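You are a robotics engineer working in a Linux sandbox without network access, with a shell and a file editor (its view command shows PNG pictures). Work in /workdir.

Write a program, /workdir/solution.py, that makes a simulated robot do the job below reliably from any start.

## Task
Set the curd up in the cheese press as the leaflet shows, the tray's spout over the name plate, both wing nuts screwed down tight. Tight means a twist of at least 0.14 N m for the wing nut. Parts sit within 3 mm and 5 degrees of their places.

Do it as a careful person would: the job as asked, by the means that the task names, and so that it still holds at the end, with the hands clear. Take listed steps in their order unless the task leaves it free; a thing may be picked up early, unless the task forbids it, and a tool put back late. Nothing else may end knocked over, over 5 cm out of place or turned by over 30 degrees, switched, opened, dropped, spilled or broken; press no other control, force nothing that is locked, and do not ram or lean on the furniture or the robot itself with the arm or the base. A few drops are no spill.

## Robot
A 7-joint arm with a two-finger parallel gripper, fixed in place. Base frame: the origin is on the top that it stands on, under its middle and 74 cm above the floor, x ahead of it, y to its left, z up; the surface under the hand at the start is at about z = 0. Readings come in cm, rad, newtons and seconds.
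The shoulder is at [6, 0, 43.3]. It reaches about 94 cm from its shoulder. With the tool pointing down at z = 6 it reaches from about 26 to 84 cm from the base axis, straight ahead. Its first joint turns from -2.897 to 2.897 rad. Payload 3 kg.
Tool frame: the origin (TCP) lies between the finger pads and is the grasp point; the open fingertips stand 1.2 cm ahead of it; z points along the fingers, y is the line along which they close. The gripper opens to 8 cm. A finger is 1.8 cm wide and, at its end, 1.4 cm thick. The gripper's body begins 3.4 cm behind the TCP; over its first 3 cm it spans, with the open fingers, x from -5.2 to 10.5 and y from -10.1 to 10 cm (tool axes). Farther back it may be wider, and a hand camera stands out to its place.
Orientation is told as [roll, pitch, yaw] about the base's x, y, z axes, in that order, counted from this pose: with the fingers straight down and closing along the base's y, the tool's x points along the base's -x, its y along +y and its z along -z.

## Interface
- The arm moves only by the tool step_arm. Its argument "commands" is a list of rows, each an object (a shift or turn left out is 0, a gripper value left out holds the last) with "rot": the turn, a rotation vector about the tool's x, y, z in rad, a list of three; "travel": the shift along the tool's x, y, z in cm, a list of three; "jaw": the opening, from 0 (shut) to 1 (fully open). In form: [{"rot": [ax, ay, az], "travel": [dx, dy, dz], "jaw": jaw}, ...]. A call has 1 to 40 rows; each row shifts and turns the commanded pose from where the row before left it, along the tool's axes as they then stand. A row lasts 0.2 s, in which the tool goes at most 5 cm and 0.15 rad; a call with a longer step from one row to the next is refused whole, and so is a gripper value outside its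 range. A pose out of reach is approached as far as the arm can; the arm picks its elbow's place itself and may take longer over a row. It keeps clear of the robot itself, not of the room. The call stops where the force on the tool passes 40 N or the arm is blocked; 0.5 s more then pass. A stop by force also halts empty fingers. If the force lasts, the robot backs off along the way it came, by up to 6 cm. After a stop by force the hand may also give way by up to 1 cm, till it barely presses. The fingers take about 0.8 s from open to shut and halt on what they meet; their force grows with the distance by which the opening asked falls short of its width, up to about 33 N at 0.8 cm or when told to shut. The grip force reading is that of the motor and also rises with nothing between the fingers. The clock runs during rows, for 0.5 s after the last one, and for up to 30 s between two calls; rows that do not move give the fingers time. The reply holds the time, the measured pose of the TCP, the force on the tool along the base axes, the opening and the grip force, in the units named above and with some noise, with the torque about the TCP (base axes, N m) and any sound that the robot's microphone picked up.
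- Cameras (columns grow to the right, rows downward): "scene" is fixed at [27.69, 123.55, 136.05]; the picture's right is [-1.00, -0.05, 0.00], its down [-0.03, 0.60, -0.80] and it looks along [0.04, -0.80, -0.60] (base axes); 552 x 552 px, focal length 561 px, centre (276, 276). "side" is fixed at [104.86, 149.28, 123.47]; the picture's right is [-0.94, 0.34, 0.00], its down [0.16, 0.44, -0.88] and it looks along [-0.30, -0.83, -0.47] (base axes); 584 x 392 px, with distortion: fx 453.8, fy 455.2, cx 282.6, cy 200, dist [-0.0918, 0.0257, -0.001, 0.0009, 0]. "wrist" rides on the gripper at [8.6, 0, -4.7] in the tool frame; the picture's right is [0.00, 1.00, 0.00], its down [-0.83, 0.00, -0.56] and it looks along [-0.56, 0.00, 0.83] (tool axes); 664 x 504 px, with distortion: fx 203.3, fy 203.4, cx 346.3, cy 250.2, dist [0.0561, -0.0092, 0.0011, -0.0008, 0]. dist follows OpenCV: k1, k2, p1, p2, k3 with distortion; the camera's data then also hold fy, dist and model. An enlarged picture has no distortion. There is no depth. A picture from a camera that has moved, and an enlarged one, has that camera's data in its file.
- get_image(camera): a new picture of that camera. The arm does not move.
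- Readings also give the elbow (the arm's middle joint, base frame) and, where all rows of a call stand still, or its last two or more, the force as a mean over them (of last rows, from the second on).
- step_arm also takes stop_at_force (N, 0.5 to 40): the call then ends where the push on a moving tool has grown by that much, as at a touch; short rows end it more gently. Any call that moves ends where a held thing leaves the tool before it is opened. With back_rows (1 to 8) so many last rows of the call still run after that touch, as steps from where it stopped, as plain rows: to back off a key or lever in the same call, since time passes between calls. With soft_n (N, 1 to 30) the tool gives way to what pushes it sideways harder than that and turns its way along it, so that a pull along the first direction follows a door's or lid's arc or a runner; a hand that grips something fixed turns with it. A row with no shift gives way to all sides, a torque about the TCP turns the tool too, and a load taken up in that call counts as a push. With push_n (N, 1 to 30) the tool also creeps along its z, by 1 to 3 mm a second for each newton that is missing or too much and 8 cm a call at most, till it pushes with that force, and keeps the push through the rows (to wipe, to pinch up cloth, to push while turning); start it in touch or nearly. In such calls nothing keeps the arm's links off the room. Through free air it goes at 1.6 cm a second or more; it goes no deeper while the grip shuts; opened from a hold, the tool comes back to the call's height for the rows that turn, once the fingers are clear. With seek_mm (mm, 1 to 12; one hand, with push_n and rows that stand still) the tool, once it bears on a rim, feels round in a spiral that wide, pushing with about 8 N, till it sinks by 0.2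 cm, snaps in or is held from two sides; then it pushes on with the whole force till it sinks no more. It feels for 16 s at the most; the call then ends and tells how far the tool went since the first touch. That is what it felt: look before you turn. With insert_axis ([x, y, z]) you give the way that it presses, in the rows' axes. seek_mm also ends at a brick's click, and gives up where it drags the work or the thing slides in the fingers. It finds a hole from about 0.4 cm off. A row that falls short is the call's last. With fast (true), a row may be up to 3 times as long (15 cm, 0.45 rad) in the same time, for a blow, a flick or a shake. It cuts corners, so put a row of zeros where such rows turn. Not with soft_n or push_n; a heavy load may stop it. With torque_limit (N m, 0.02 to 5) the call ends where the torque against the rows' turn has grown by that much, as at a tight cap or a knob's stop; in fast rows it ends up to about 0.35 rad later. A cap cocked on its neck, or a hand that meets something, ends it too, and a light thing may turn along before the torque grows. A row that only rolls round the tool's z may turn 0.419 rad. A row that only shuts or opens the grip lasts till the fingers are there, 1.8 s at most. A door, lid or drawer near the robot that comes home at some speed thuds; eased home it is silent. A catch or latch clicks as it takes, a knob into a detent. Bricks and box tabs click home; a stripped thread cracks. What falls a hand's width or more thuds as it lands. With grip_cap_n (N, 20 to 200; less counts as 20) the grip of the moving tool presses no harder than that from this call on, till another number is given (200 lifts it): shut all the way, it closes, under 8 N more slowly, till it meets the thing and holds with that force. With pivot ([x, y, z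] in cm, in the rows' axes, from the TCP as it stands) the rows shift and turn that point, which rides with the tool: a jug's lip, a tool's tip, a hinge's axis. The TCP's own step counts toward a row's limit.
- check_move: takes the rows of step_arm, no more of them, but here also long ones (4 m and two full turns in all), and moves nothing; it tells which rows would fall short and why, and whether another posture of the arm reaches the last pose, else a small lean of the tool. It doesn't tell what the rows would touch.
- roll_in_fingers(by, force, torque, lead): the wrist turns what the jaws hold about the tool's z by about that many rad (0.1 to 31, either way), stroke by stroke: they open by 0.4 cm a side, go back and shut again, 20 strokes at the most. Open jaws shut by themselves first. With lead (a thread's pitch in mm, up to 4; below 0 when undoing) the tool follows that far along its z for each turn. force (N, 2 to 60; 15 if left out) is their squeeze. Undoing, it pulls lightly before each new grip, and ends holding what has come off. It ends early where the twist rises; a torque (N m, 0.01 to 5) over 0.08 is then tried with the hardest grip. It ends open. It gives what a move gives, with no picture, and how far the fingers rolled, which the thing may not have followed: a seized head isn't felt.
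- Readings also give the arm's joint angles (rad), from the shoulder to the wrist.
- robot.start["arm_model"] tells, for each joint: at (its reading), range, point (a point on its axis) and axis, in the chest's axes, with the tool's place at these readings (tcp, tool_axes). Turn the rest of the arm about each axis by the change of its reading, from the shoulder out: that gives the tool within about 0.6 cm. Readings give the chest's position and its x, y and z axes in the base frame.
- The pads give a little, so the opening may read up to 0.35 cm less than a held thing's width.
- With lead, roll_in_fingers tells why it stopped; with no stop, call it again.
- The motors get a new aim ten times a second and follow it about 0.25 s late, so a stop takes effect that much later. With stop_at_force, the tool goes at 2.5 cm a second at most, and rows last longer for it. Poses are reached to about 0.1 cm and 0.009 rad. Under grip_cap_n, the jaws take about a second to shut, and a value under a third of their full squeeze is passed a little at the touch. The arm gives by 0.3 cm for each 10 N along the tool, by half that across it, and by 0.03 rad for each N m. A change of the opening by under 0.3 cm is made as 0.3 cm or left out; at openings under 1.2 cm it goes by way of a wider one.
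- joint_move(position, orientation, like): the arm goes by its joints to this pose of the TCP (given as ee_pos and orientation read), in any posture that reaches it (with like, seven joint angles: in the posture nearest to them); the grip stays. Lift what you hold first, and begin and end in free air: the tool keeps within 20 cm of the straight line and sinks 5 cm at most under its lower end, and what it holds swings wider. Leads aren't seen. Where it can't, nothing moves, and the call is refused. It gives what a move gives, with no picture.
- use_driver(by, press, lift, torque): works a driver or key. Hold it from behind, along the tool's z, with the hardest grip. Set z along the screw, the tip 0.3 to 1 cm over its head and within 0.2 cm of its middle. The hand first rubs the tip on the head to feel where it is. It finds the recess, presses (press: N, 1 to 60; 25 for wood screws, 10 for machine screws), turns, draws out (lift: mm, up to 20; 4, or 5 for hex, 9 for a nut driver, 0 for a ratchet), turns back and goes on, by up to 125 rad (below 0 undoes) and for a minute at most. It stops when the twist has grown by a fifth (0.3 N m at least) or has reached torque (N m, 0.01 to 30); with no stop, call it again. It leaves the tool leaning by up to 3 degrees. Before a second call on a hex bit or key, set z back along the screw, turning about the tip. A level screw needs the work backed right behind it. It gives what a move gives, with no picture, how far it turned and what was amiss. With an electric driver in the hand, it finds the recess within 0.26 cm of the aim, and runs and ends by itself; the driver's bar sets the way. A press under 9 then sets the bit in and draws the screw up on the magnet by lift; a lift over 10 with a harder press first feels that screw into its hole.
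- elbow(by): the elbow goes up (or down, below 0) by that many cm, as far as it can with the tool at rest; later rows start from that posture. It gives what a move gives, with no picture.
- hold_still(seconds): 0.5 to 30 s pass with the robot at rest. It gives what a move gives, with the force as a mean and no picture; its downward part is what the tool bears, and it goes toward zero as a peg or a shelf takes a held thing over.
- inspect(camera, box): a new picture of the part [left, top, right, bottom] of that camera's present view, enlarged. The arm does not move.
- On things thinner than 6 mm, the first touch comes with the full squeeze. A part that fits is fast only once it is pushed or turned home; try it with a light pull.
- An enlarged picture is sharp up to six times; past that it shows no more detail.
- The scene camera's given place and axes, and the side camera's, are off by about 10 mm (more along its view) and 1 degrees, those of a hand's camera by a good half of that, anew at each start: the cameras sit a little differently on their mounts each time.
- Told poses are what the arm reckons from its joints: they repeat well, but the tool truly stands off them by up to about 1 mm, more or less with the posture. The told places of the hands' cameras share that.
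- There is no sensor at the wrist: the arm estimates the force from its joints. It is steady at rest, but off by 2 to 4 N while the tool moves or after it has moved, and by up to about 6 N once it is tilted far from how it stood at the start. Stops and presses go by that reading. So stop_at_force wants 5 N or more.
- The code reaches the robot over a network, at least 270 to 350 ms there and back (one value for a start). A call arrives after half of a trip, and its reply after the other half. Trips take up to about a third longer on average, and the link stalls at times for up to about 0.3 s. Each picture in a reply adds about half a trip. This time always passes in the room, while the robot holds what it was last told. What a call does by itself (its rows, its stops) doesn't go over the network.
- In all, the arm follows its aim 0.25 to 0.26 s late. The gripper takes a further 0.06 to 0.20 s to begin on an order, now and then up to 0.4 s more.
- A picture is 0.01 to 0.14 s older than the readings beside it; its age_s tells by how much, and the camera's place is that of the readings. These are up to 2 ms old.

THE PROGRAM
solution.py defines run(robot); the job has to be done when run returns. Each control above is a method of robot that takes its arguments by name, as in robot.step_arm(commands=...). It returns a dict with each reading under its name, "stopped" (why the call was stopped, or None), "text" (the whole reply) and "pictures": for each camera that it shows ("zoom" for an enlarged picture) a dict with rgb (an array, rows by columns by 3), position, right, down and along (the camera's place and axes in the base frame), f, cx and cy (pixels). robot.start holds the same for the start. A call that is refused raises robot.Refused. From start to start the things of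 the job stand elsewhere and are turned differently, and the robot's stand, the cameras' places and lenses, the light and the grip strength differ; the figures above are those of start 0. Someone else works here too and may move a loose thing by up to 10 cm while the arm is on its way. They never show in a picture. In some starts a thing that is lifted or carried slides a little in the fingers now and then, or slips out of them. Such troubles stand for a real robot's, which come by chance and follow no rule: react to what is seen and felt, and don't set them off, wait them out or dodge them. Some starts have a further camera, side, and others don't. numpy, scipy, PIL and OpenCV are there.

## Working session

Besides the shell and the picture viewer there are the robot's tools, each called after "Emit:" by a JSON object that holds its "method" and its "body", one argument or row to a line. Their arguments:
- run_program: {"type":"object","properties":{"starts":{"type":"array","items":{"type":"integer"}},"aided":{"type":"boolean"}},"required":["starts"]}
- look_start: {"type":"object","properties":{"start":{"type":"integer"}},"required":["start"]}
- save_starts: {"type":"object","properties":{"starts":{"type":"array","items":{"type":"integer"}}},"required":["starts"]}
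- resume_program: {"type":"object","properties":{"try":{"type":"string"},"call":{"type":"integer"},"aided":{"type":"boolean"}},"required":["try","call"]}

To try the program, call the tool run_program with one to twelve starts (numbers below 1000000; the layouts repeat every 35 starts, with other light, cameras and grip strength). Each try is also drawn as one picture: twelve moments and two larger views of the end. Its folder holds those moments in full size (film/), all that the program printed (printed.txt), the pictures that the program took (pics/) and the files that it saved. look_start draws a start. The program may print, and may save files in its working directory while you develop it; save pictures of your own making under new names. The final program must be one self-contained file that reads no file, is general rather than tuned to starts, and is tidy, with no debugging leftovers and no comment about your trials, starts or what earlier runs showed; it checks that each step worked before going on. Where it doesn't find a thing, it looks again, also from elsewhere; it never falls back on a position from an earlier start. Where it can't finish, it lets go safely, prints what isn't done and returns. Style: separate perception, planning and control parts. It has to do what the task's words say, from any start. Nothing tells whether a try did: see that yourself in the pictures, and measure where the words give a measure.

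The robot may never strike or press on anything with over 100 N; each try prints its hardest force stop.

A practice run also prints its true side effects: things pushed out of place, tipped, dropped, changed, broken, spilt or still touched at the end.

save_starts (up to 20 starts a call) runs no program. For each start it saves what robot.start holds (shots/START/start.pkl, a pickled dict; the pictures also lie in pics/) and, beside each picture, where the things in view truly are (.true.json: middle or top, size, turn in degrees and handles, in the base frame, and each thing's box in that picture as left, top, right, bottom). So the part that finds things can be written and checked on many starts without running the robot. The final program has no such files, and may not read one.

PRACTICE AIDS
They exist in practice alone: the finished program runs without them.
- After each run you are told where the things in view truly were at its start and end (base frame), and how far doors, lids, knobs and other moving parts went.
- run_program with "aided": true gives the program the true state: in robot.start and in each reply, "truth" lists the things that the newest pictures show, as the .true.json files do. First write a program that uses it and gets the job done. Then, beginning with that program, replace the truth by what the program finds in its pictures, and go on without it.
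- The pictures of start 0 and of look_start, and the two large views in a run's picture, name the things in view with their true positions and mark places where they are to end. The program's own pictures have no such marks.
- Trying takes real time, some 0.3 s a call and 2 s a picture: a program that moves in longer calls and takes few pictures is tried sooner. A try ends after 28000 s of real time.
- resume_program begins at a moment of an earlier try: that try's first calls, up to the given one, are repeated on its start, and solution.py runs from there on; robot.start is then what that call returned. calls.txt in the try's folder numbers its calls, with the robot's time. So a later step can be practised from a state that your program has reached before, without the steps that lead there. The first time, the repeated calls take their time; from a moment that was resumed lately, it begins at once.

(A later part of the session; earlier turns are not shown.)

```bash
cd /workdir; cat src/g_control.py src/h_job.py
```

```text
# ======================================================================================
# Control: moving the arm and taking pictures
# ======================================================================================

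CREEP, GENTLE = 0.14, 0.45
MAX_ROWS, LEG = 40, 14


class Setback(Exception):
    """Something went otherwise than planned, and the step has to be begun anew."""


class GiveUp(Exception):
    """The job cannot be finished."""


class Arm:
    def __init__(self, robot):
        self.robot = robot
        self.lens = robot.start["pictures"]["wrist"]
        self.mount = CAMERA_IN_TOOL
        self._read(robot.start)

    def _read(self, reply):
        lean = Rotation.from_euler("xyz", reply["orientation"]).as_matrix()
        self.tool = Pose(reply["ee_pos"], lean @ FINGERS_DOWN)
        self.width, self.joints = reply["width"], np.array(reply["joint angles"])
        self.force, self.torque = np.array(reply["contact_force"]), np.array(reply["ft_torque"])
        self.grip_force = reply["gripper_force"]
        return reply.get("stopped")

    def rows(self, poses, step=4.5):
        rows, here = [], self.tool
        for pose in poses:
            for there in straight(here, pose, step, 0.14):
                rows.append({"rot": rotvec(here.R.T @ there.R).tolist(),
                             "travel": here.local(there.p).tolist()})
                here = there
        return rows

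    def send(self, rows, **options):
        """Runs the rows; tells why the arm stopped, if it did."""
        for batch in np.array_split(rows, -(-len(rows) // MAX_ROWS)):
            stopped = self._read(self.robot.step_arm(commands=list(batch), **options))
            if stopped:
                return stopped
        return None

    def follow(self, poses, step=4.5, **options):
        """Moves through the poses, and goes on after a false alarm about the grip."""
        stopped = self.send(self.rows(poses, step), **options)
        if stopped and "left the tool" in stopped and self.grips_something():
            rest = poses[int(np.argmin([self.miss(pose) for pose in poses])):]
            stopped = self.send(self.rows(rest, step), **options)
        return stopped

    def grips_something(self, least_width=0.0):
        """Whether the jaws bear on a thing, at once or after a pause."""
        for pause in (1.5, 0):
            if self.width > max(0.08, least_width) and self.grip_force > 1.0:
                return True
            if pause:
                self.wait(pause)
        return False

    def miss(self, pose):
        """How far the tool is off a pose, with a turn counted by what it does 8 cm away."""
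        twist = pose.twist_from(self.tool)
        return max(np.linalg.norm(twist[:3]), 8 * np.linalg.norm(twist[3:]))

    def settle(self, pose, within=0.045):
        for _ in range(4):
            if self.miss(pose) < within:
                break
            if self.follow([pose], 2.0):
                raise Setback("the hand met something")

    def feel(self, pose, step, force):
        """Moves straight to a pose; tells whether a touch ended the move."""
        return self.follow([pose], step, stop_at_force=force)

    def roll(self, by, pace, jaws=None, **options):
        """Rolls about the tool's z by so many rad a row, first setting the jaws if told to."""
        count = int(np.ceil(abs(by) / pace))
        first = [] if jaws is None else [{"jaw": jaws / FULL_OPENING}]
        return self.send(first + [{"rot": [0, 0, by / max(count, 1)]}] * count + [{}], **options)

    def reaches(self, poses):
        reply = self.robot.check_move(commands=self.rows(poses, 12.0)[:MAX_ROWS])
        return "fall short" not in reply["text"]

    def take_posture(self, joints):
        """Goes to other joint angles for the tool's present pose; tells whether it could."""
        lean = Rotation.from_matrix(self.tool.R @ FINGERS_DOWN).as_euler("xyz")
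        try:
            self._read(self.robot.joint_move(position=self.tool.p.tolist(),
                                             orientation=lean.tolist(), like=joints.tolist()))
        except self.robot.Refused:
            return False
        return True

    def raise_elbow(self):
        self._read(self.robot.elbow(by=20))

    def wait(self, seconds):
        self._read(self.robot.hold_still(seconds=seconds))

    def set_jaws(self, *widths):
        """Takes the jaws through some widths, and on to the last if a stop halts them."""
        rows = [{"jaw": float(np.clip(width / FULL_OPENING, 0, 1))} for width in widths] + [{}]
        if self.send(rows):
            self.send(rows[-2:])

    def seek_down(self):
        """Pressing lightly downward, feels round in a small spiral till the hand sinks."""
        self.send([{}, {}], push_n=5, seek_mm=3, insert_axis=(-self.tool.R[2]).tolist())

    def view(self, points=None, most=6.0):
        """A picture of the hand's camera, enlarged to the points if there are any."""
        if points is None:
            picture = self.robot.get_image(camera="wrist")["pictures"]["wrist"]
        else:
            whole = View(self.lens, np.zeros(3), self.width)
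            whole.eye = self.tool @ self.mount
            pixels = whole.project(points).clip(0, whole.size)
            low, high = pixels.min(0), pixels.max(0)
            size = whole.size / np.clip(min(whole.size / np.maximum(high - low, 1)), 1, most)
            corner = np.clip((low + high - size) / 2, 0, whole.size - size)
            frame = [float(v) for v in (*corner, *(corner + size))]
            picture = self.robot.inspect(camera="wrist", box=frame)["pictures"]["zoom"]
        return View(picture, self.tool.p, self.width, self.mount)


def around(place, radius):
    return place + radius * np.vstack([np.eye(3), -np.eye(3)])


def padded(body, margin):
    """The body's corners, moved out from its middle by a margin."""
    return body.corners + margin * unit(body.corners - body.middle)


class Rover:
    """Takes the hand about the scene, clear of what is known to stand there, and looks."""

    def __init__(self, robot):
        self.arm, self.kinematics = Arm(robot), Kinematics(robot.start)
        self.scene = self.planner = self.held = None
        self.grip_width, self.setbacks = 0.0, 0
        self.grey = np.zeros(3)

    def travel(self, target):
        if target is None:
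            raise Setback("no free pose was found for the hand")
        for _ in range(3):
            if self.go_along(self.planner.route(self.arm.tool, target, self.arm.width, self.held)):
                return
        self.planner.unreached.append(target)
        raise Setback("the arm fell short of a pose")

    def go_along(self, route):
        """Follows a route leg by leg; where the arm falls short, backs off and tells False."""
        arm, way = self.arm, [self.arm.tool] + route
        top = 1 + [np.allclose(pose.R, route[-1].R) for pose in route].index(True)
        legs = np.array_split(np.arange(1, top + 1), -(-top // LEG)) + [range(top + 1, len(way))]
        for leg in filter(len, legs):
            self.mend_posture()
            if leg[0] > top:
                self.clear_forearm(way[-1])
            if arm.follow([way[k] for k in leg]):
                self.check_hold()
                raise Setback("the hand was stopped on its way")
            if arm.miss(way[leg[-1]]) > 0.5:
                reached = int(np.argmin([arm.miss(pose) for pose in way[:leg[-1] + 1]]))
                arm.follow(way[max(reached - 4, 0):max(reached, 1)][::-1])
                return False
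        if self.mend_posture():
            arm.settle(way[-1], 0.1)
        return True

    def clear_forearm(self, target):
        """Before the hand sinks to a target, mends a posture that would foul something there."""
        arm = self.arm
        for rise in (0, 6, 6):
            if self.planner.link_room(arm.joints[None], target.p - arm.tool.p)[0] > 0.3:
                break
            if rise:
                arm.follow([arm.tool.shifted(rise * Z)])
            self.mend_posture(0.1)

    def mend_posture(self, within=0.35):
        """Brings back an elbow that has drifted aside; tells whether the arm had to move."""
        arm, kinematics = self.arm, self.kinematics
        (ideal,), (strain,) = kinematics.solve([arm.tool])
        if np.abs(arm.joints - ideal).max() < within:
            return False
        clear = self.planner.keeps_clear(arm.width, self.held, 2.5)
        if (np.isfinite(strain) and clear(kinematics.sweep(arm.joints, ideal))
                and arm.take_posture(ideal)):
            return True
        if kinematics.elbow_height(ideal) - kinematics.elbow_height(arm.joints) > 0.5:
            arm.raise_elbow()
            return True
        return False

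    def still_holds(self):
        if self.held and not self.arm.grips_something(0.6 * self.grip_width):
            self.held = None
        return self.held is not None

    def check_hold(self):
        if self.held and not self.still_holds():
            raise Setback("the part has slipped from the fingers")

    def look(self, points=None, most=6.0):
        view = self.arm.view(points, most)
        if self.scene:
            screens = self.scene.screens + self.scene.loose
            if self.held:
                screens.append(self.held.placed(view.tool @ self.held.pose))
            view.balance(self.scene.board, screens, self.grey)
            self.grey = view.grey
        return view

    def look_from(self, points, distance, frame=None, **wishes):
        """Goes to a viewpoint for the points and takes a picture of them, or of a frame."""
        self.travel(self.planner.viewpoint(points, distance, self.arm.tool, **wishes))
        return self.look(points if frame is None else frame)

    def look_from_two_sides(self, points, distance, frame, slant):
        first = self.look_from(points, distance, frame, slant=slant)
        sight = unit(points.mean(0) - first.eye.p)
        return [first, self.look_from(points, distance, frame, slant=slant, earlier=[sight])]

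    def overview(self, azimuth):
        radial = turn(Z * azimuth)[:, 0]
        pose = Pose(np.r_[self.kinematics.shoulder[:2], 48] + 43 * radial,
                    tool_axes(azimuth, 15 * DEG))
        if self.scene:
            self.travel(pose)
        else:
            self.arm.follow(arched(self.kinematics, self.arm.tool, pose, 40))
        return self.look()

    def calibrate(self):
        """(support, pose) of the camera on the hand: from a wide picture, then from close-ups."""
        arm = self.arm
        arm.set_jaws(FULL_OPENING)
        arm.mount = CAMERA_IN_TOOL
        arm.mount = camera_mount([self.look(arm.tool([(0, -8, 0), (0, 8, 0)]), 1.3)] * 2, 1.5)[1]
        fingers = [Body(open_fingers_shape([side]), arm.tool) for side in SIDES]
        return camera_mount([self.look(padded(finger, 0.8), 5.5) for finger in fingers], 0.4)

    def find_press(self):
        """Looks round for the press, and sets the scene up by it."""
        ahead, mount = self.kinematics.polar(self.arm.tool)[0], (0.0, None)
        for tries, aside in enumerate((0, 35, -35, 70, -70, 15, -15)):
            overview = self.overview(np.clip(ahead + aside * DEG, -2.2, 2.2))
            if mount[0] < 0.8:
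                mount = best([mount, self.calibrate()])
            self.arm.mount = mount[1] or CAMERA_IN_TOOL
            overview.eye = overview.tool @ self.arm.mount
            score, press = best(press_near(overview, place) for place in press_candidates(overview))
            if press:
                score, press = press_near(self.look(padded(press, 5)), press.pose.p)
            if score > SURE and mount[0] > 0.8 - 0.07 * tries:
                break
        else:
            raise GiveUp("the press was not found")
        if press.pose.local(np.zeros(3))[1] > 0:
            press = press.turned(turn(Z * np.pi))
        self.set_scene(press, overview)
        self.check_name_plate(overview)
        return overview

    def set_scene(self, press, overview):
        self.scene = Scene(press)
        self.planner = Planner(self.kinematics, self.scene)
        overview.balance(self.scene.board, self.scene.screens, self.grey)
        self.grey = overview.grey
        self.scene.note_surroundings(overview, [])

    def check_name_plate(self, overview):
        """Makes sure of the side on which the name plate is, and turns the scene if need be."""
        press, yellow = self.scene.press, np.zeros(2)
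        for side, slant in itertools.product(SIDES, (0.5,)):
            sight = unit(press.pose.R @ (0, -side * np.tan(slant), -1))
            view = self.look_from(press.pose([(x, 0, z) for x in (-12, 12) for z in (2, 18)]), 30,
                                  padded(press, 3), slant=slant, towards=sight)
            score, press = refit(press, [view], (0.6, 0.25), slack(1, 0.05, 0.1, 3))
            yellow = np.maximum(yellow, name_plate_sides(press, view))
            if abs(yellow[0] - yellow[1]) > 0.08:
                break
        if yellow[1] > yellow[0]:
            self.set_scene(press.turned(turn(Z * np.pi)), overview)
        else:
            self.scene.press = press

    def measure_press(self):
        """Fixes the press's pose from two sides; seeks it afresh if it has been moved."""
        scene = self.scene
        press = scene.press
        for least in (1.2 * SURE, 0.9 * SURE):
            points = press.pose([(x, y, 5) for x in (-8, 8) for y in (-6, 6)])
            views = self.look_from_two_sides(points, 27, padded(press, 2.5), 0.35)
            score, press = press_again(press, views, scene.stack)
            if score > least:
                scene.press = press
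                return scene.update()
            view = self.look_from(points, 40, padded(press, 12))
            score, found = best(press_near(view, place) for place in press_candidates(view))
            if score > 0.7 * SURE:
                askew = found.pose.R[:, 0] @ press.pose.R[:, 0] < 0
                press = found.turned(turn(Z * np.pi * askew))
        raise Setback("the press is not where it was")

    def survey(self, overview=None, spread=1.0, slant=0.0):
        """Pictures the board and the table round it tile by tile, and notes what lies there."""
        scene, views = self.scene, []
        for x, y in ((-26, -14), (-26, 10), (0, 10), (26, 10), (26, -14), (0, -14)):
            centre = np.array([x * spread, y * spread, 1])
            inner, frame = (scene.board.pose([centre + (a * wide, b * 0.88 * wide, 0)
                                              for a in SIDES for b in SIDES])
                            for wide in (8, 17 * spread))
            try:
                views.append(self.look_from(inner, 38, frame, slant=slant))
            except Setback as setback:
                print("A tile was left out:", setback)
        if overview:
            scene.note_surroundings(overview, views)
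        scene.note_loose_parts(views)

    def examine(self, rough):
        """A close look from two sides at a part noted earlier: (the part, the views)."""
        scene, kind = self.scene, rough.kind
        screens = scene.screens + scene.others(rough)
        part, views, sights = rough, [], []
        for _ in range(3):
            views.append(self.look_from(
                around(part.middle + 0.3 * Z, min(0.5 * kind.shape.reach, 0.6 * kind.shape.middle[2])),
                15 + 1.3 * kind.shape.reach, padded(part, 2.0), slant=0.45, earlier=sights))
            sights.append(unit(part.middle - views[-1].eye.p))
            score, found = locate(kind, part.middle, views[-2:], scene.ground, screens, len(views) > 1)
            if score < 0.5 * SURE:
                break
            part = found
            if len(views) > 1 and all(likeness(part, [view], screens, give=0.15) > 0.9 * SURE
                                      for view in views[-2:]):
                scene.loose = scene.others(rough) + [part]
                return part, views[-2:]
        scene.false_leads.append(rough)
        scene.loose = scene.others(rough)
        raise Setback(f"the {kind.name} is not where it was noted")


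# ======================================================================================
# Control: handling the parts
# ======================================================================================

HOVER_GAP = 2.2
SOFT_SQUEEZE = 0.85
NUDGES = [(0, 0), (0, 0), (0.17, 0), (-0.17, 0), (0, 0.17), (0, -0.17), (0.33, 0), (-0.33, 0)]


class Handler(Rover):
    def hover_over(self, part, tool, opening):
        """The pose from which the fingers go straight to a grip, with their tips over the part."""
        out = self.planner.way_out(tool)
        depth = (part.corners @ out).max() - (tool(finger_points(opening)) @ out).min()
        return self.kinematics.within_span(tool.shifted(out * max(depth + 2, 4)), 0, FULL_STRETCH)

    def pick_up(self, kind, pick, views):
        """Takes a part as planned; tells False if a last look showed it lying otherwise."""
        arm, scene, grip = self.arm, self.scene, pick.grip
        part = Part(kind, pick.part)
        others = scene.others(part)
        hover = self.hover_over(part, pick.tool, grip.opening)
        arm.set_jaws(grip.opening)
        self.travel(hover)
        if not arm.reaches([pick.tool]):
            self.planner.unreached.append(pick.tool)
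            return False
        view, screens = self.look(padded(part, 1.5)), scene.screens + others
        seen = sharpened(part, [view, *views], scene.ground, screens, 0.25)[1]
        seen = fit(seen, [view], narrowing(0.2), slack(0.2, 0.01, 0.1, 1), screens)
        if likeness(seen, [view], screens, 0.4) < 0.6 * SURE:
            raise Setback(f"the {part.kind.name} has gone from under the hand")
        shift = (seen.pose @ grip.tool).twist_from(pick.tool)
        if abs(shift[2]) > 0.25 or np.linalg.norm(shift[:2]) > 0.5 or angle(seen.pose.axis,
                                                                            part.pose.axis) > 0.14:
            scene.loose = others + [seen]
            views.append(view)
            return False
        shift *= (1, 1, 0, 0, 0, 1)
        tool, hover = pick.tool.nudged(shift), hover.nudged(shift)
        arm.settle(hover, 0.1)
        out = unit(hover.p - tool.p)
        touched = arm.feel(tool.shifted(0.6 * out), GENTLE, 7) or arm.feel(tool, CREEP, 6)
        if touched and (arm.tool.p - tool.p) @ out > 0.3:
            arm.follow([hover], 1.0)
            self.planner.unreached.append(pick.tool)
            raise Setback(f"the fingers met something on their way to the {part.kind.name}")
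        if not self.close_on(kind, grip.width):
            arm.set_jaws(grip.opening)
            arm.follow([hover], 1.0)
            raise Setback(f"the fingers did not close on the {kind.name} as they should")
        scene.loose, self.held = others, part.placed(grip.tool.inv())
        if kind.soft and abs(grip.tool.R[1, 1]) > 0.9:
            self.held.shape = Squashed(kind.shape, (arm.width + 0.05) / grip.width)
        if arm.feel(tool.shifted(out), GENTLE, 15) or arm.follow([hover], 1.2):
            self.let_go(grip)
            raise Setback(f"the {kind.name} was not lifted")
        self.look_in_hand()
        return True

    def close_on(self, kind, width):
        """Shuts the fingers on a part; tells whether they hold what they should.

        A soft part gets a single order, as the jaws begin each order with a hard push.
        """
        arm = self.arm
        if kind.soft:
            arm.send([{"jaw": (width - SOFT_SQUEEZE) / FULL_OPENING}, {}, {}, {}])
        else:
            arm.set_jaws(0.0)
        self.grip_width = arm.width
        return arm.grip_force > 2 if kind.soft else -0.45 < arm.width - width < 0.35

    def look_in_hand(self, beside=np.zeros((0, 3))):
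        """Notes how the held part sits between the pads now, and gives the view."""
        self.check_hold()
        expected = self.held.placed(self.arm.tool @ self.held.pose)
        view = self.look(np.vstack([padded(expected, 1.0), beside]))
        score, part = in_hand(expected.placed(view.tool @ self.held.pose), view)
        if score > 0.3:
            self.held = part.placed(view.tool.inv() @ part.pose)
        return view

    @property
    def grip(self):
        squash = SOFT_SQUEEZE * self.held.kind.soft
        return Grip(self.held.pose.inv(), self.arm.width + squash, 0.0, True)

    def let_go(self, grip):
        """Opens the fingers and draws them away; gives the part as it was when let go."""
        arm = self.arm
        part = self.held.placed(arm.tool @ self.held.pose)
        arm.set_jaws(grip.release)
        self.held = None
        arm.follow([self.hover_over(part, arm.tool, grip.release)], 1.2)
        return part

    def put_aside(self, upright, avoided=()):
        """Sets the held part down on a free spot of the board."""
        arm, grip = self.arm, self.grip
        part = self.held.placed(arm.tool @ self.held.pose)
        put = self.planner.laying_down(part, grip, upright, avoided)
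        self.travel(put.tool and put.tool.shifted(3 * Z))
        self.look_in_hand()
        lowest = (put.tool @ self.held.pose)(part.shape.corners)[:, 2].min()
        tool = put.tool.shifted(Z * max(BOARD_TOP + 0.06 - lowest, -0.1))
        arm.feel(tool.shifted(0.7 * Z), GENTLE, 6) or arm.feel(tool, CREEP, 6)
        part = self.let_go(grip)
        self.scene.loose.append(part)
        return part

    def guide_for(self, step):
        """The body by which a step's part is lined up, and how far a fit may move it."""
        scene = self.scene
        top = scene.press.pose @ Pose([step.side * POST_X, 0, POST_TOP])
        if step.side or step.kind is CROSSBAR_KIND:
            return Body(POST_TIP if step.side else POST_PAIR, top), slack(0.2, 0.015, 0.1, 0.15)
        below = {FOLLOWER_KIND: MOULD_KIND, BLOCK_KIND: FOLLOWER_KIND}.get(step.kind)
        if below:
            return next(p for p in scene.stack if p.kind is below), slack(0.2, 0.03, 0.3, 1)
        return scene.press, slack(0.1, 0.02, 0.05, 0.4)

    def sight_seat(self, step):
        """With the part in hand over its seat, measures both; gives the seat's pose."""
        guide, leeway = self.guide_for(step)
        seat = seat_of(step, self.scene.press)
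        view = self.look_in_hand(padded(guide, 0.7) if guide.shape is not POST_TIP
                                 else around(guide.pose.p - 0.7 * Z, 1.3))
        screens = [self.held.placed(view.tool @ self.held.pose)] + [
            body for body in self.scene.stack if body.shape is not guide.shape]
        shifts = [0 * X] + [0.2 * R[0] for R in yaws(6)] * (guide.shape in (POST_TIP, POST_PAIR))
        score, seen = best(refit(guide.placed(guide.pose.shifted(shift)), [view], (0.4, 0.15),
                                 leeway, screens, 0.15) for shift in shifts)
        if score < max(0.2, 0.45 - 0.08 * self.setbacks):
            raise Setback("the seat is not seen where it was")
        if guide.shape is PRESS:
            self.scene.press = seen
        return Pose(np.r_[seen.pose.p[:2], seat.p[2]],
                    seen.pose.R if guide.shape in (PRESS, POST_PAIR) else seat.R)

    def squared_to(self, seat):
        """The tool's pose that has the held part upright on a seat, turned as little as may be."""
        kind, R = self.held.kind, self.arm.tool.R @ self.held.pose.R
        if kind in (TRAY_KIND, CROSSBAR_KIND):
            R = max(seat.R @ yaws(kind.turns), key=lambda other: np.sum(other * R))
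        return Pose(seat.p, swing(R[:, 2], Z) @ R) @ self.held.pose.inv()

    def insert(self, step):
        """Brings the held part down its guide onto its seat, and lets it go."""
        for _ in range(3):
            put = self.planner.insertion(step, self.grip)
            if not put.tool:
                break
            if self.seat_from(step, put):
                return self.let_go(self.grip)
            self.planner.unreached.append(put.tool)
        raise Setback(f"the {step.kind.name} does not go onto its seat")

    def seat_from(self, step, put):
        """Tries to seat the held part with the hand as planned; tells whether it sits."""
        arm, kind = self.arm, step.kind
        entry, drop = kind.entry - kind.seat, put.part.p[2] - seat_of(step, self.scene.press).p[2]
        to_lookout = Z * (entry + HOVER_GAP)
        if kind is CROSSBAR_KIND:
            to_lookout = to_lookout - 5.0 * self.scene.press.pose.R[:, 1]
        self.travel(put.tool.shifted(to_lookout - drop * Z))
        for tries, nudge in enumerate(NUDGES):
            tool = self.squared_to(self.sight_seat(step))
            if arm.miss(tool.shifted(to_lookout)) > 0.35:
                arm.settle(tool.shifted(to_lookout), 0.1)
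                tool = self.squared_to(self.sight_seat(step))
            across = unit(tool.R[:, 1] * (1, 1, 0))
            aim = tool.shifted(nudge[0] * np.cross(Z, across) + nudge[1] * across)
            arm.settle(aim.shifted(Z * to_lookout[2]), 0.5)
            if self.lower(aim, entry, drop) and (kind is not NUT_KIND or self.start_thread()):
                return True
            height = arm.tool.p[2] - tool.p[2]
            arm.follow([arm.tool.shifted(Z * (to_lookout[2] - height))], 1.0)
            arm.settle(tool.shifted(to_lookout), 0.3)
            if tries and height > entry + 0.8:
                break
        return False

    def lower(self, tool, entry, drop):
        """Lowers the hand to drop over a pose, past a guide's entry; tells if it got there."""
        arm, kind = self.arm, self.held.kind
        enough = drop + kind.proud

        def height():
            return arm.tool.p[2] - tool.p[2]

        def sink(goal, step, force):
            """A touch that comes twice at one height is real, and the way past it is felt for."""
            while height() > enough or goal < drop:
                before = height()
                if before < goal or not arm.feel(arm.tool.shifted((goal - before) * Z), step, force):
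                    break
                if height() < enough or not self.still_holds():
                    return False
                if height() > before - 0.08:
                    if height() > kind.seeks_below:
                        return False
                    arm.seek_down()
                    if height() > before - 0.25 or height() < enough:
                        return False
            return True

        def level():
            """A crossbar that rests on a post swings between the pads, with no force to tell."""
            if kind is CROSSBAR_KIND:
                self.look_in_hand()
            return kind is not CROSSBAR_KIND or angle(arm.tool.R @ self.held.pose.axis, Z) < 2 * DEG

        if not arm.feel(tool.shifted((entry + 0.6) * Z), GENTLE, 6):
            arm.settle(tool.shifted((entry + 0.6) * Z))
            if entry - drop < 1.3 or (sink(entry - 0.6, CREEP, 6) and level()
                                      and sink(drop + 0.6, GENTLE, 8)):
                sink(drop - 0.08, CREEP, 6)
        self.check_hold()
        return height() < enough

    def start_thread(self):
        """Turns the held nut on the post's tip, and tells whether a light pull finds it fast."""
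        arm, nut = self.arm, self.arm.tool(self.held.pose.p)
        arm.follow([turned_about(nut, arm.tool, -by) for by in np.linspace(0, STARTING_TURN, 15)[1:]],
                   push_n=5, torque_limit=0.7)
        fast = arm.feel(arm.tool.shifted(0.6 * Z), CREEP, 7)
        return bool(fast) and self.still_holds()

    def look_at_seat(self, step, rotation):
        """(likeness, part, views) for what shows on a step's seat, from two sides."""
        scene, kind = self.scene, step.kind
        ideal = Part(kind, Pose(seat_of(step, scene.press).p, swing(rotation[:, 2], Z) @ rotation))
        views = self.look_from_two_sides(around(ideal.middle + kind.shape.middle[2] * Z, 0.4),
                                         12 + 1.2 * kind.shape.reach, padded(ideal, 1.2), 0.5)
        starts = [ideal.placed(ideal.pose.shifted(rise * Z)) for rise in (0, 0.3, 1.2)]
        if kind is NUT_KIND:
            starts = [ideal.placed(ideal.pose.shifted(rise * Z)).turned(R)
                      for rise in (0, -0.5) for R in yaws(8, np.pi)]
        _, seen = best(refit(start, views, (0.5, 0.25, 0.12), slack(0.3, 0.2, 3, 8), scene.screens, 0.2)
                       for start in starts)
        if kind is TRAY_KIND:
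            seen = by_its_spout(seen, views, scene.screens)[1]
        return likeness(seen, views, scene.screens, 0.2, give=0.1), seen, views

    def check_seat(self, step, rotation, least=0.25):
        """Notes the part that shows on a seat as seated, or as loose; gives it and the views."""
        score, part, views = self.look_at_seat(step, rotation)
        if score < least:
            raise Setback(f"no {step.kind.name} is seen on its seat")
        if not sits_in_place(step, part, self.scene.press):
            self.measure_press()
        if sits_in_place(step, part, self.scene.press):
            self.scene.note_seated(step, part)
        else:
            self.scene.loose = self.scene.others(part) + [part]
        return part, views
```

```bash
cd /workdir; cat src/h_screw.py src/i_run.py src/b_z_kinds.py; cat lg.sh; cat build.py
```

```text
# ======================================================================================
# Control: screwing the wing nuts down
# ======================================================================================

STROKE, WING_LAG = 210 * DEG, 40 * DEG
ROUND_HUB, CLEAR_OF_WINGS, OVER_NUT = 1.95, 5.2, 1.85
NEAR_WASHER = WASHER_KIND.seat + 0.5 + 0.27
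FAST, SLOW, INCH = 0.41, 0.08, 0.035
# The twist is read to about 0.15 N m, so the aim lies well over the 0.14 N m that is asked.
TIGHT = 0.55
BEARING = 5.0


class Screwer(Handler):
    """Turns a nut half a turn a stroke: the pads stand loosely round its hub and push its wings."""

    def nut_on(self, step):
        return Part(NUT_KIND, self.scene.press.pose @ self.scene.seated[step])

    def stroke_pose(self, nut, left):
        """The tool on a nut, with so much of the stroke still before it."""
        kinematics = self.kinematics
        yaw = (kinematics.polar(nut.pose)[0] - (kinematics.low[6] + kinematics.high[6]) / 2
               - STROKE / 2 + left)
        return Pose(nut.pose.p + OVER_NUT * Z, tool_axes(yaw))

    def stroke_left(self, nut):
        left = heading(self.arm.tool.R) - heading(self.stroke_pose(nut, 0).R)
        return (left + 1) % (2 * np.pi) - 1

    def measure_nut(self, step):
        """With the open fingers round a nut, looks at it from both ends of a stroke."""
        arm, nut, views = self.arm, self.nut_on(step), []
        for left in sorted((0.0, STROKE), key=lambda left: abs(left - self.stroke_left(nut))):
            arm.roll(self.stroke_left(nut) - left, FAST, CLEAR_OF_WINGS)
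            views.append(self.look(padded(nut, 0.9)))
        score, seen = best(refit(nut.turned(R), views, (0.4,), slack(0.3, 0.3, 0.3, 15), (), 0.4)
                           for R in yaws(8, np.pi))
        if score < 0.4:
            raise Setback("the wing nut is not seen on its post")
        self.scene.note_seated(step, seen)

    def reach_round_nut(self, step):
        tool = self.stroke_pose(self.nut_on(step), 0.0)
        self.arm.set_jaws(CLEAR_OF_WINGS)
        self.travel(tool.shifted(3 * Z))
        if self.arm.feel(tool, GENTLE, 7):
            raise Setback("the fingers met something beside the wing nut")
        self.measure_nut(step)

    def stroke(self, step, pace):
        """One stroke; tells whether it ended with the nut tight.

        Wings that resist force the pads apart, so the grip force tells a real twist from noise.
        """
        arm, nut = self.arm, self.nut_on(step)
        wings = heading(nut.pose.R) - heading(self.stroke_pose(nut, 0).R)
        to_turn = (wings - WING_LAG - 0.2) % np.pi + 0.2
        left = min(to_turn + WING_LAG, STROKE)
        arm.roll(self.stroke_left(nut) - left, FAST, CLEAR_OF_WINGS)
        arm.settle(self.stroke_pose(nut, left), 0.09)
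        idle, jaws, tight = arm.torque[2], ROUND_HUB, False
        for _ in range(20):
            bearing = arm.grip_force > BEARING and jaws is None
            arm.roll(INCH if bearing else left, pace, jaws, torque_limit=0.3 if pace < FAST else 0.6)
            left, jaws = self.stroke_left(nut), None
            tight = arm.grip_force > 2 * BEARING and arm.torque[2] - idle > TIGHT
            if tight or left < (-0.2 if arm.grip_force > BEARING else 0.05):
                break
        arm.set_jaws(CLEAR_OF_WINGS)
        turned = max(0.0, to_turn - left)
        self.scene.seated[step] = self.scene.press.pose.inv() @ Pose(
            nut.pose.p - Z * turned / (2 * np.pi) * THREAD_PITCH, turn(-Z * turned) @ nut.pose.R)
        return tight

    def leave_nut(self):
        self.arm.set_jaws(CLEAR_OF_WINGS)
        self.arm.follow([self.arm.tool.shifted(4 * Z)], 1.5)

    def run_down(self, step):
        """Spins a nut down till it is about to bear on its washer."""
        self.reach_round_nut(step)
        while self.scene.seated[step].p[2] > NEAR_WASHER:
            before = self.scene.seated[step].p[2]
            for _ in range(5):
                if self.scene.seated[step].p[2] > NEAR_WASHER and self.stroke(step, FAST):
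                    return self.leave_nut()
            expected = self.scene.seated[step].p[2]
            self.measure_nut(step)
            if before - expected > 0.2 > 2 * (before - self.scene.seated[step].p[2]):
                raise Setback("the wing nut does not follow the thread")
        return self.leave_nut()

    def tighten(self, step):
        self.reach_round_nut(step)
        if not any(self.stroke(step, SLOW) for _ in range(12)):
            raise Setback("the wing nut does not come tight")
        self.measure_nut(step)
        self.leave_nut()


# ======================================================================================
# Control: the job
# ======================================================================================

MOST_SETBACKS = 9


class Job(Screwer):
    def __init__(self, robot):
        super().__init__(robot)
        self.tightened = []

    def prepare(self):
        for _ in range(3):
            try:
                self.survey(self.find_press())
                return self.measure_press()
            except Setback as setback:
                print("While looking round:", setback)
        raise GiveUp("the press could not be measured")

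    def fetch(self, step):
        """Takes a part for a step from where it lies to its seat, laying it anew if need be."""
        scene, moves = self.scene, 0
        seat = seat_of(step, scene.press)
        noted = sorted((part for part in scene.loose if part.kind is step.kind),
                       key=lambda part: np.linalg.norm((part.middle - seat.p)[:2]) > 3)
        if not noted:
            raise Setback("none is in sight")
        part, views = self.examine(noted[0])
        if step.kind is not NUT_KIND and sits_in_place(step, part, scene.press):
            return scene.note_seated(step, part)
        for _ in range(8):
            transfer = self.planner.transfer(part, step, moves)
            if not transfer:
                self.planner.unreached.clear()
                self.make_room(part, step)
            elif not self.pick_up(step.kind, transfer.pick, views):
                part = min((p for p in scene.loose if p.kind is step.kind),
                           key=lambda p: np.linalg.norm(p.middle - part.middle))
            elif not transfer.to_seat:
                part, views = self.examine(self.put_aside(transfer.put.part.axis[2] > 0.85))
                moves += 1
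            elif step.kind is NUT_KIND:
                return scene.note_seated(step, self.insert(step))
            else:
                part, views = self.check_seat(step, self.insert(step).pose.R)
                if step in scene.seated:
                    return None
        raise Setback("it was not brought into a good grip")

    def make_room(self, part, step):
        """Moves aside a neighbour that keeps the hand from a part."""
        for rough in self.planner.in_the_way(part, step):
            neighbour, views = self.examine(rough)
            transfer = self.planner.relocation(neighbour, EASY)
            if transfer:
                if self.pick_up(neighbour.kind, transfer.pick, views):
                    self.put_aside(transfer.put.part.axis[2] > 0.85,
                                   [Body(KEPT_FREE, Pose(p.middle * (1, 1, 0)))
                                    for p in (part, neighbour)])
                return
        raise Setback("no way to take it was found")

    def carry_out(self, step, tight=False):
        """Works on a step till it is done, taking stock anew after each setback."""
        self.planner.unreached.clear()
        for self.setbacks in range(MOST_SETBACKS):
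            try:
                if self.setbacks:
                    self.recover(step)
                if step not in self.scene.seated:
                    self.fetch(step)
                if step.kind is NUT_KIND and (self.scene.seated[step].p[2] > NEAR_WASHER):
                    self.run_down(step)
                if tight:
                    self.tighten(step)
                    self.tightened.append(step)
                return
            except Setback as setback:
                print(f"Setback with the {step.kind.name}: {setback}")
        raise GiveUp(f"the {step.kind.name} gave too many setbacks")

    def free_hand(self):
        """Puts down what the hand holds, opens it and lifts it."""
        if self.still_holds():
            self.put_aside(True)
        self.arm.set_jaws(min(max(self.arm.width + 1.0, 3.0), FULL_OPENING))
        self.arm.follow([self.kinematics.within_span(self.arm.tool.shifted(4 * Z), 0, FULL_STRETCH)])

    def recover(self, step):
        """Frees the hand and looks for the step's part: on its seat, then all round."""
        scene, seat = self.scene, seat_of(step, self.scene.press)
        left_there = not self.still_holds() and np.linalg.norm((self.arm.tool.p - seat.p)[:2]) < 10
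        self.free_hand()
        scene.seated.pop(step, None)
        scene.update()
        self.measure_press()
        if left_there or step.kind is NUT_KIND:
            score, part, _ = self.look_at_seat(step, seat.R)
            if score > SURE and sits_in_place(step, part, scene.press):
                return scene.note_seated(step, part)
        if self.setbacks % 3:
            return self.survey(slant=0.4 * (self.setbacks % 2 == 0))
        return self.survey(self.overview(self.kinematics.polar(scene.press.pose)[0]), spread=1.25)

    def run(self):
        self.prepare()
        for step in LEAFLET_STEPS:
            self.carry_out(step)
        for step in reversed(NUT_STEPS):
            self.carry_out(step, tight=True)

    def left_to_do(self):
        seated = self.scene.seated if self.scene else ()
        return ([f"seat a {step.kind.name}" for step in LEAFLET_STEPS if step not in seated]
                + ["tighten a wing nut" for step in NUT_STEPS if step not in self.tightened])

    def withdraw(self):
        """Lets go safely and takes the hand well clear."""
        arm = self.arm
        try:
            self.free_hand()
        except (Setback, arm.robot.Refused):
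            if self.still_holds():
                arm.feel(arm.tool.shifted(-arm.tool.p[2] * Z), GENTLE, 6)
                self.let_go(self.grip)
        clear = arm.tool.shifted(Z * max(0, 34 - arm.tool.p[2]))
        arm.follow([self.kinematics.within_span(clear, FULL_FOLD, WRIST_SPAN[1])])


def run(robot):
    job = Job(robot)
    try:
        job.run()
        print("The press is set up, and both wing nuts are tight.")
    except (GiveUp, robot.Refused) as reason:
        print(f"Stopped, as {reason}. Not done: {', '.join(job.left_to_do())}.")
    job.withdraw()


def attitudes(*sets):
    """Rotations from sets of (headings, over how many degrees, tilt about x)."""
    return np.vstack([yaws(count, whole * DEG) @ turn(X * tilt * DEG)
                      for count, whole, tilt in sets])


@dataclasses.dataclass(eq=False)
class Grip:
    """A way to hold a part: the tool's pose on it, the width held and a cost to rank it by.

    A final grip will do for setting the part into the press; others only for laying it anew.
    The fingers come to the part wider open than it is by a margin.
    """
    tool: Pose
    width: float
    cost: float
    final: bool
    margin: float = 1.3

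    @property
    def opening(self):
        return min(self.width + self.margin, FULL_OPENING)

    @property
    def release(self):
        return min(self.width + 1.0, FULL_OPENING)


def grips(point, heading, width, tilts, depths, cost=0.0, final=True, roll=0, margin=1.3):
    """Grips that have a point of the part between the pads, depths ahead of the TCP."""
    return [Grip(Pose(np.array(point) - depth * R[:, 2], R), width,
                 cost + 0.5 * (tilt * DEG) ** 2 + 1.2 * (depth - 0.3) ** 2, final, margin)
            for tilt in tilts for depth in depths
            for R in [tool_axes(heading * DEG, tilt * DEG) @ turn(X * roll * DEG)]]


@dataclasses.dataclass(eq=False)
class Kind:
    """What is known of a sort of part.

    colours: (mean, spread) of log red over green, log blue over green and log brightness,
        all against the grey board.
    attitudes: how it may lie.
    seat: the height of its underside in the finished press.
    entry: the height at which its guide begins.
    proud: how far over its seat a touch may stop it, once it is in its guide.
    seeks_below: up to how far over its seat it may be pressed to feel for the way in.
    circles: radii by which it shows where its colour does not.
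    turns: how many times a turn about its axis gives the same shape; 0 if it is round.
    reversible: its two ends are alike.
    usual_lean: how far (degrees) from upright it is likely to be found.
    settles: the lean (degrees) at which it may be let go on the board.
    drop: how far over its seat it may be let go.
    soft: it takes no hard grip.
    """
    name: str
    shape: Shape
    colours: list
    attitudes: np.ndarray
    grips: list
    seat: float
    entry: float
    proud: float = 0.6
    seeks_below: float = np.inf
    circles: tuple = ()
    turns: int = 0
    reversible: bool = True
    usual_lean: float = 135.0
    settles: float = 0.0
    drop: float = 0.0
    soft: bool = False


class Part(Body):
    def __init__(self, kind, pose):
        super().__init__(kind.shape, pose)
        self.kind = kind


UPRIGHT, LYING = (1, 360, 0), (16, 180, 90)
LEANING = (UPRIGHT, (8, 360, 11), (12, 360, 22))
ALL_TILTS = range(-90, 91, 15)
STEEL = ((0.03, 0.03, 0.1), (0.09, 0.09, 0.7))
YELLOW = [((0.2, -0.8, 0.1), (0.13, 0.3, 0.7))]
GREEN = [((-0.27, -0.14, 0.0), (0.11, 0.12, 0.6))]
PAPER = [((0.05, -0.03, 0.65), (0.06, 0.07, 0.35))]


def tray_grips():
    wall = 4.86
    places = [(x, wall, 0) for x in (0, -2.4, 2.4)] + [(x, -wall, 0) for x in (-2.6, 2.6)]
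    places += [(s * wall, y, 90) for s in SIDES for y in (0, -3.2, 3.2)]
    return [grip for x, y, heading in places for flip in (0, 180)
            for grip in grips((x, y, 1.5), heading + flip, 0.27, (-20, -10, 0, 10, 20),
                              (0.55, 0.75), 0.1 * min(abs(x), abs(y)))]


def crossbar_grips():
    found = []
    for x, margin in itertools.product((0, 1.5, 3, -1.5, -3), (1.3, 0.7)):
        found += grips((x, 0, 0.8), 0, 2.4, (-10, 0, 10, 20), (0.4, 0.65, 0.9),
                       0.1 * x ** 2 + 1.3 - margin, margin=margin)
    for x, side, margin in itertools.product((2, 4, 6, POST_X), SIDES, (1.3, 0.7)):
        found += grips((side * x, 0, 0.8), 0, 2.8 if x == POST_X else 2.4, (-45, -25, 0, 30, 45),
                       (0.45, 0.7, 0.9), 0.07 * x ** 2 + 1.3 - margin, False, margin=margin)
    for x, roll in itertools.product((0, 2, -2), (-24, -12, 12, 24)):
        found += grips((x, 0, 0.7), 0, 2.65, (0,), (0.5, 0.7, 0.9), abs(roll) / 30, False, roll)
    # Beside the board's edge, one fingertip stays over the board and one goes down to the table.
    for x, side, roll in itertools.product((0, 3, -3, 5.5, -5.5), SIDES, (11.5, 13)):
        found += grips((x, 0, 0.09 + 3.0 * np.sin(roll * DEG)), 0, 2.45, (0,), (FINGERTIP_Z,),
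                       0.07 * x ** 2 + roll / 6, False, side * roll, 0.7)
    return found


def washer_grips():
    """From above; where that is cramped, slanted or with a corner of each fingertip."""
    found = grips((0, 0, 0.25), 0, 2.4, (-10, 0, 10), (0.45, 0.65, 0.85, 1.05))
    for side, tilt, aside in itertools.product(SIDES, (5, 10, 14, 17, 20, 25, 30, 45), (-0.6, 0, 0.6)):
        R = tool_axes(0, side * tilt * DEG)
        level = 0.08 + (0.65 + aside) * np.sin(tilt * DEG)
        if level < 0.3:
            tool = Pose(level * Z - R @ (side * aside, 0, FINGERTIP_Z), R)
            found += [Grip(tool, 2.4, 2.3 - margin + abs(aside) + tilt / 30 + 4 * level, False, margin)
                      for margin in (1.3, 0.7)]
    return found


def wing_nut_grips():
    by_wings = [grip for skew in (0, -7, 7)
                for grip in grips((0, 0, 1.55), 90 + skew, 4.2, range(-165, 166, 5),
                                  (0.25, 0.45, 0.65), abs(skew) / 30, final=False)]
    end_to_end = [grip for spin in range(-30, 31, 10) for side in SIDES
                  for grip in grips((0, 0, 0.8), spin, 1.6, (0,), (0.52, 0.65, 0.8),
                                    (spin / 30) ** 2, False, side * 90, 1.7)]
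    return grips((0, 0, 0.7), 0, 1.65, (-10, 0, 10), (0.7, 0.85)) + by_wings + end_to_end


TRAY_KIND = Kind(
    "tray", TRAY, [STEEL], attitudes((72, 360, 0)), tray_grips(),
    seat=3.7, entry=4.11, proud=0.35, circles=(3.8, 4.2), turns=1, reversible=False)
CURD_KIND = Kind(
    "curd", CURD, [((0.06, -0.12, 0.7), (0.05, 0.06, 0.3))], attitudes(*LEANING, LYING),
    grips((0, 0, 3.0), 0, 5.8, ALL_TILTS, (0.3,))
    + grips((0, 0, 3.6), 0, 5.8, ALL_TILTS, (0.3,), 0.2),
    seat=4.1, entry=4.4, proud=0.7, seeks_below=0.0, usual_lean=40, settles=15, soft=True)
MOULD_KIND = Kind(
    "mould", MOULD, [((0.05, -0.01, 0.5), (0.07, 0.06, 0.35))], attitudes(*LEANING, LYING),
    grips((0, 0, 5.0), 0, 7.39, ALL_TILTS, (0.3,))
    + grips((0, 0, 5.7), 0, 7.39, ALL_TILTS, (0.3,), 0.2),
    seat=4.1, entry=8.9, proud=0.25, seeks_below=1.0, usual_lean=40, settles=15)
FOLLOWER_KIND = Kind(
    "follower", FOLLOWER, [((0.27, -0.31, 0.12), (0.07, 0.08, 0.3))],
    attitudes(*LEANING, (16, 360, 137)),
    grips((0, 0, 2.1), 0, 1.6, range(-30, 31, 10), (0.4, 0.6, 0.8))
    + grips((0, 0, 0.55), 0, 6.16, range(-180, 180, 15), (0.0, 0.6), 0.5, final=False),
    seat=8.9, entry=10.7, reversible=False, usual_lean=40, settles=60, drop=0.5)
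BLOCK_KIND = Kind(
    "block", BLOCK, [((0.27, -0.14, -0.5), (0.07, 0.08, 0.3))], attitudes(*LEANING, LYING),
    grips((0, 0, 1.9), 0, 3.79, ALL_TILTS, (0.3, 0.6))
    + grips((0, 0, 1.4), 0, 3.79, ALL_TILTS, (0.3,), 0.1),
    seat=9.9, entry=12.1, settles=20, drop=1.0)
CROSSBAR_KIND = Kind(
    "crossbar", CROSSBAR,
    [((-0.27, -0.12, -0.1), (0.1, 0.08, 0.4)), ((-0.06, -0.02, 0.55), (0.05, 0.06, 0.25))],
    attitudes((60, 180, 0), (120, 360, 28)), crossbar_grips(),
    seat=12.7, entry=POST_TOP, seeks_below=4.0, turns=2, settles=20)
SPRING_KIND = Kind(
    "spring", SPRING, [((0.95, -0.17, -0.6), (0.3, 0.15, 0.6))], attitudes(UPRIGHT, LYING),
    grips((0, 0, 1.9), 0, 1.6, ALL_TILTS, (0.3, 0.55, 0.75))
    + grips((0, 0, 1.4), 0, 1.6, ALL_TILTS, (0.3, 0.55, 0.75), 0.1),
    seat=14.1, entry=POST_TOP, settles=12, drop=1.0)
WASHER_KIND = Kind(
    "washer", WASHER, [STEEL], attitudes(UPRIGHT), washer_grips(),
    seat=16.9, entry=POST_TOP, circles=(0.5, 1.2), drop=0.5)
NUT_KIND = Kind(
    "wing nut", WING_NUT, [((0.28, -0.85, -0.35), (0.1, 0.22, 0.6))],
    attitudes((12, 180, 0), (12, 180, 180), (24, 360, 90), (24, 360, 65), (24, 360, 115)),
    wing_nut_grips(),
    seat=POST_TOP - 0.2, entry=POST_TOP, proud=0.45, turns=2, reversible=False, settles=24)

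Step = collections.namedtuple("Step", "kind side")
LEAFLET_STEPS = (
    [Step(kind, 0) for kind in (TRAY_KIND, CURD_KIND, MOULD_KIND, FOLLOWER_KIND, BLOCK_KIND,
                                CROSSBAR_KIND)]
    + [Step(kind, side) for kind in (SPRING_KIND, WASHER_KIND, NUT_KIND) for side in SIDES])
NUT_STEPS = LEAFLET_STEPS[-2:]
#!/bin/bash
# lg.sh run [from] [to] : compact log
awk -v a=${2:-0} -v b=${3:-99999} '{split($1,x,/[\[|]/); if (x[2]>=a && x[2]<=b) print}' runs/$1/log.txt | sed 's/  */ /g; s/\[ /[/g; s/|[0-9]*\]/]/' | cut -c1-${W:-150}
import sys,glob
s=''.join(open(f).read() for f in sorted(glob.glob('/workdir/src/[a-z]_*.py')))
a=sys.argv[1:]
if a[:1]!=['final']:
    s+=open('/workdir/devhooks.py').read()+f"RESUME = {('/workdir/'+a[0]) if a and a[0]!='-' else None!r}\n"
    if len(a)>1: s+=open(a[1]).read()
compile(s,'solution.py','exec'); open('/workdir/solution.py','w').write(s); print(s.count('\n'),'lines')
```

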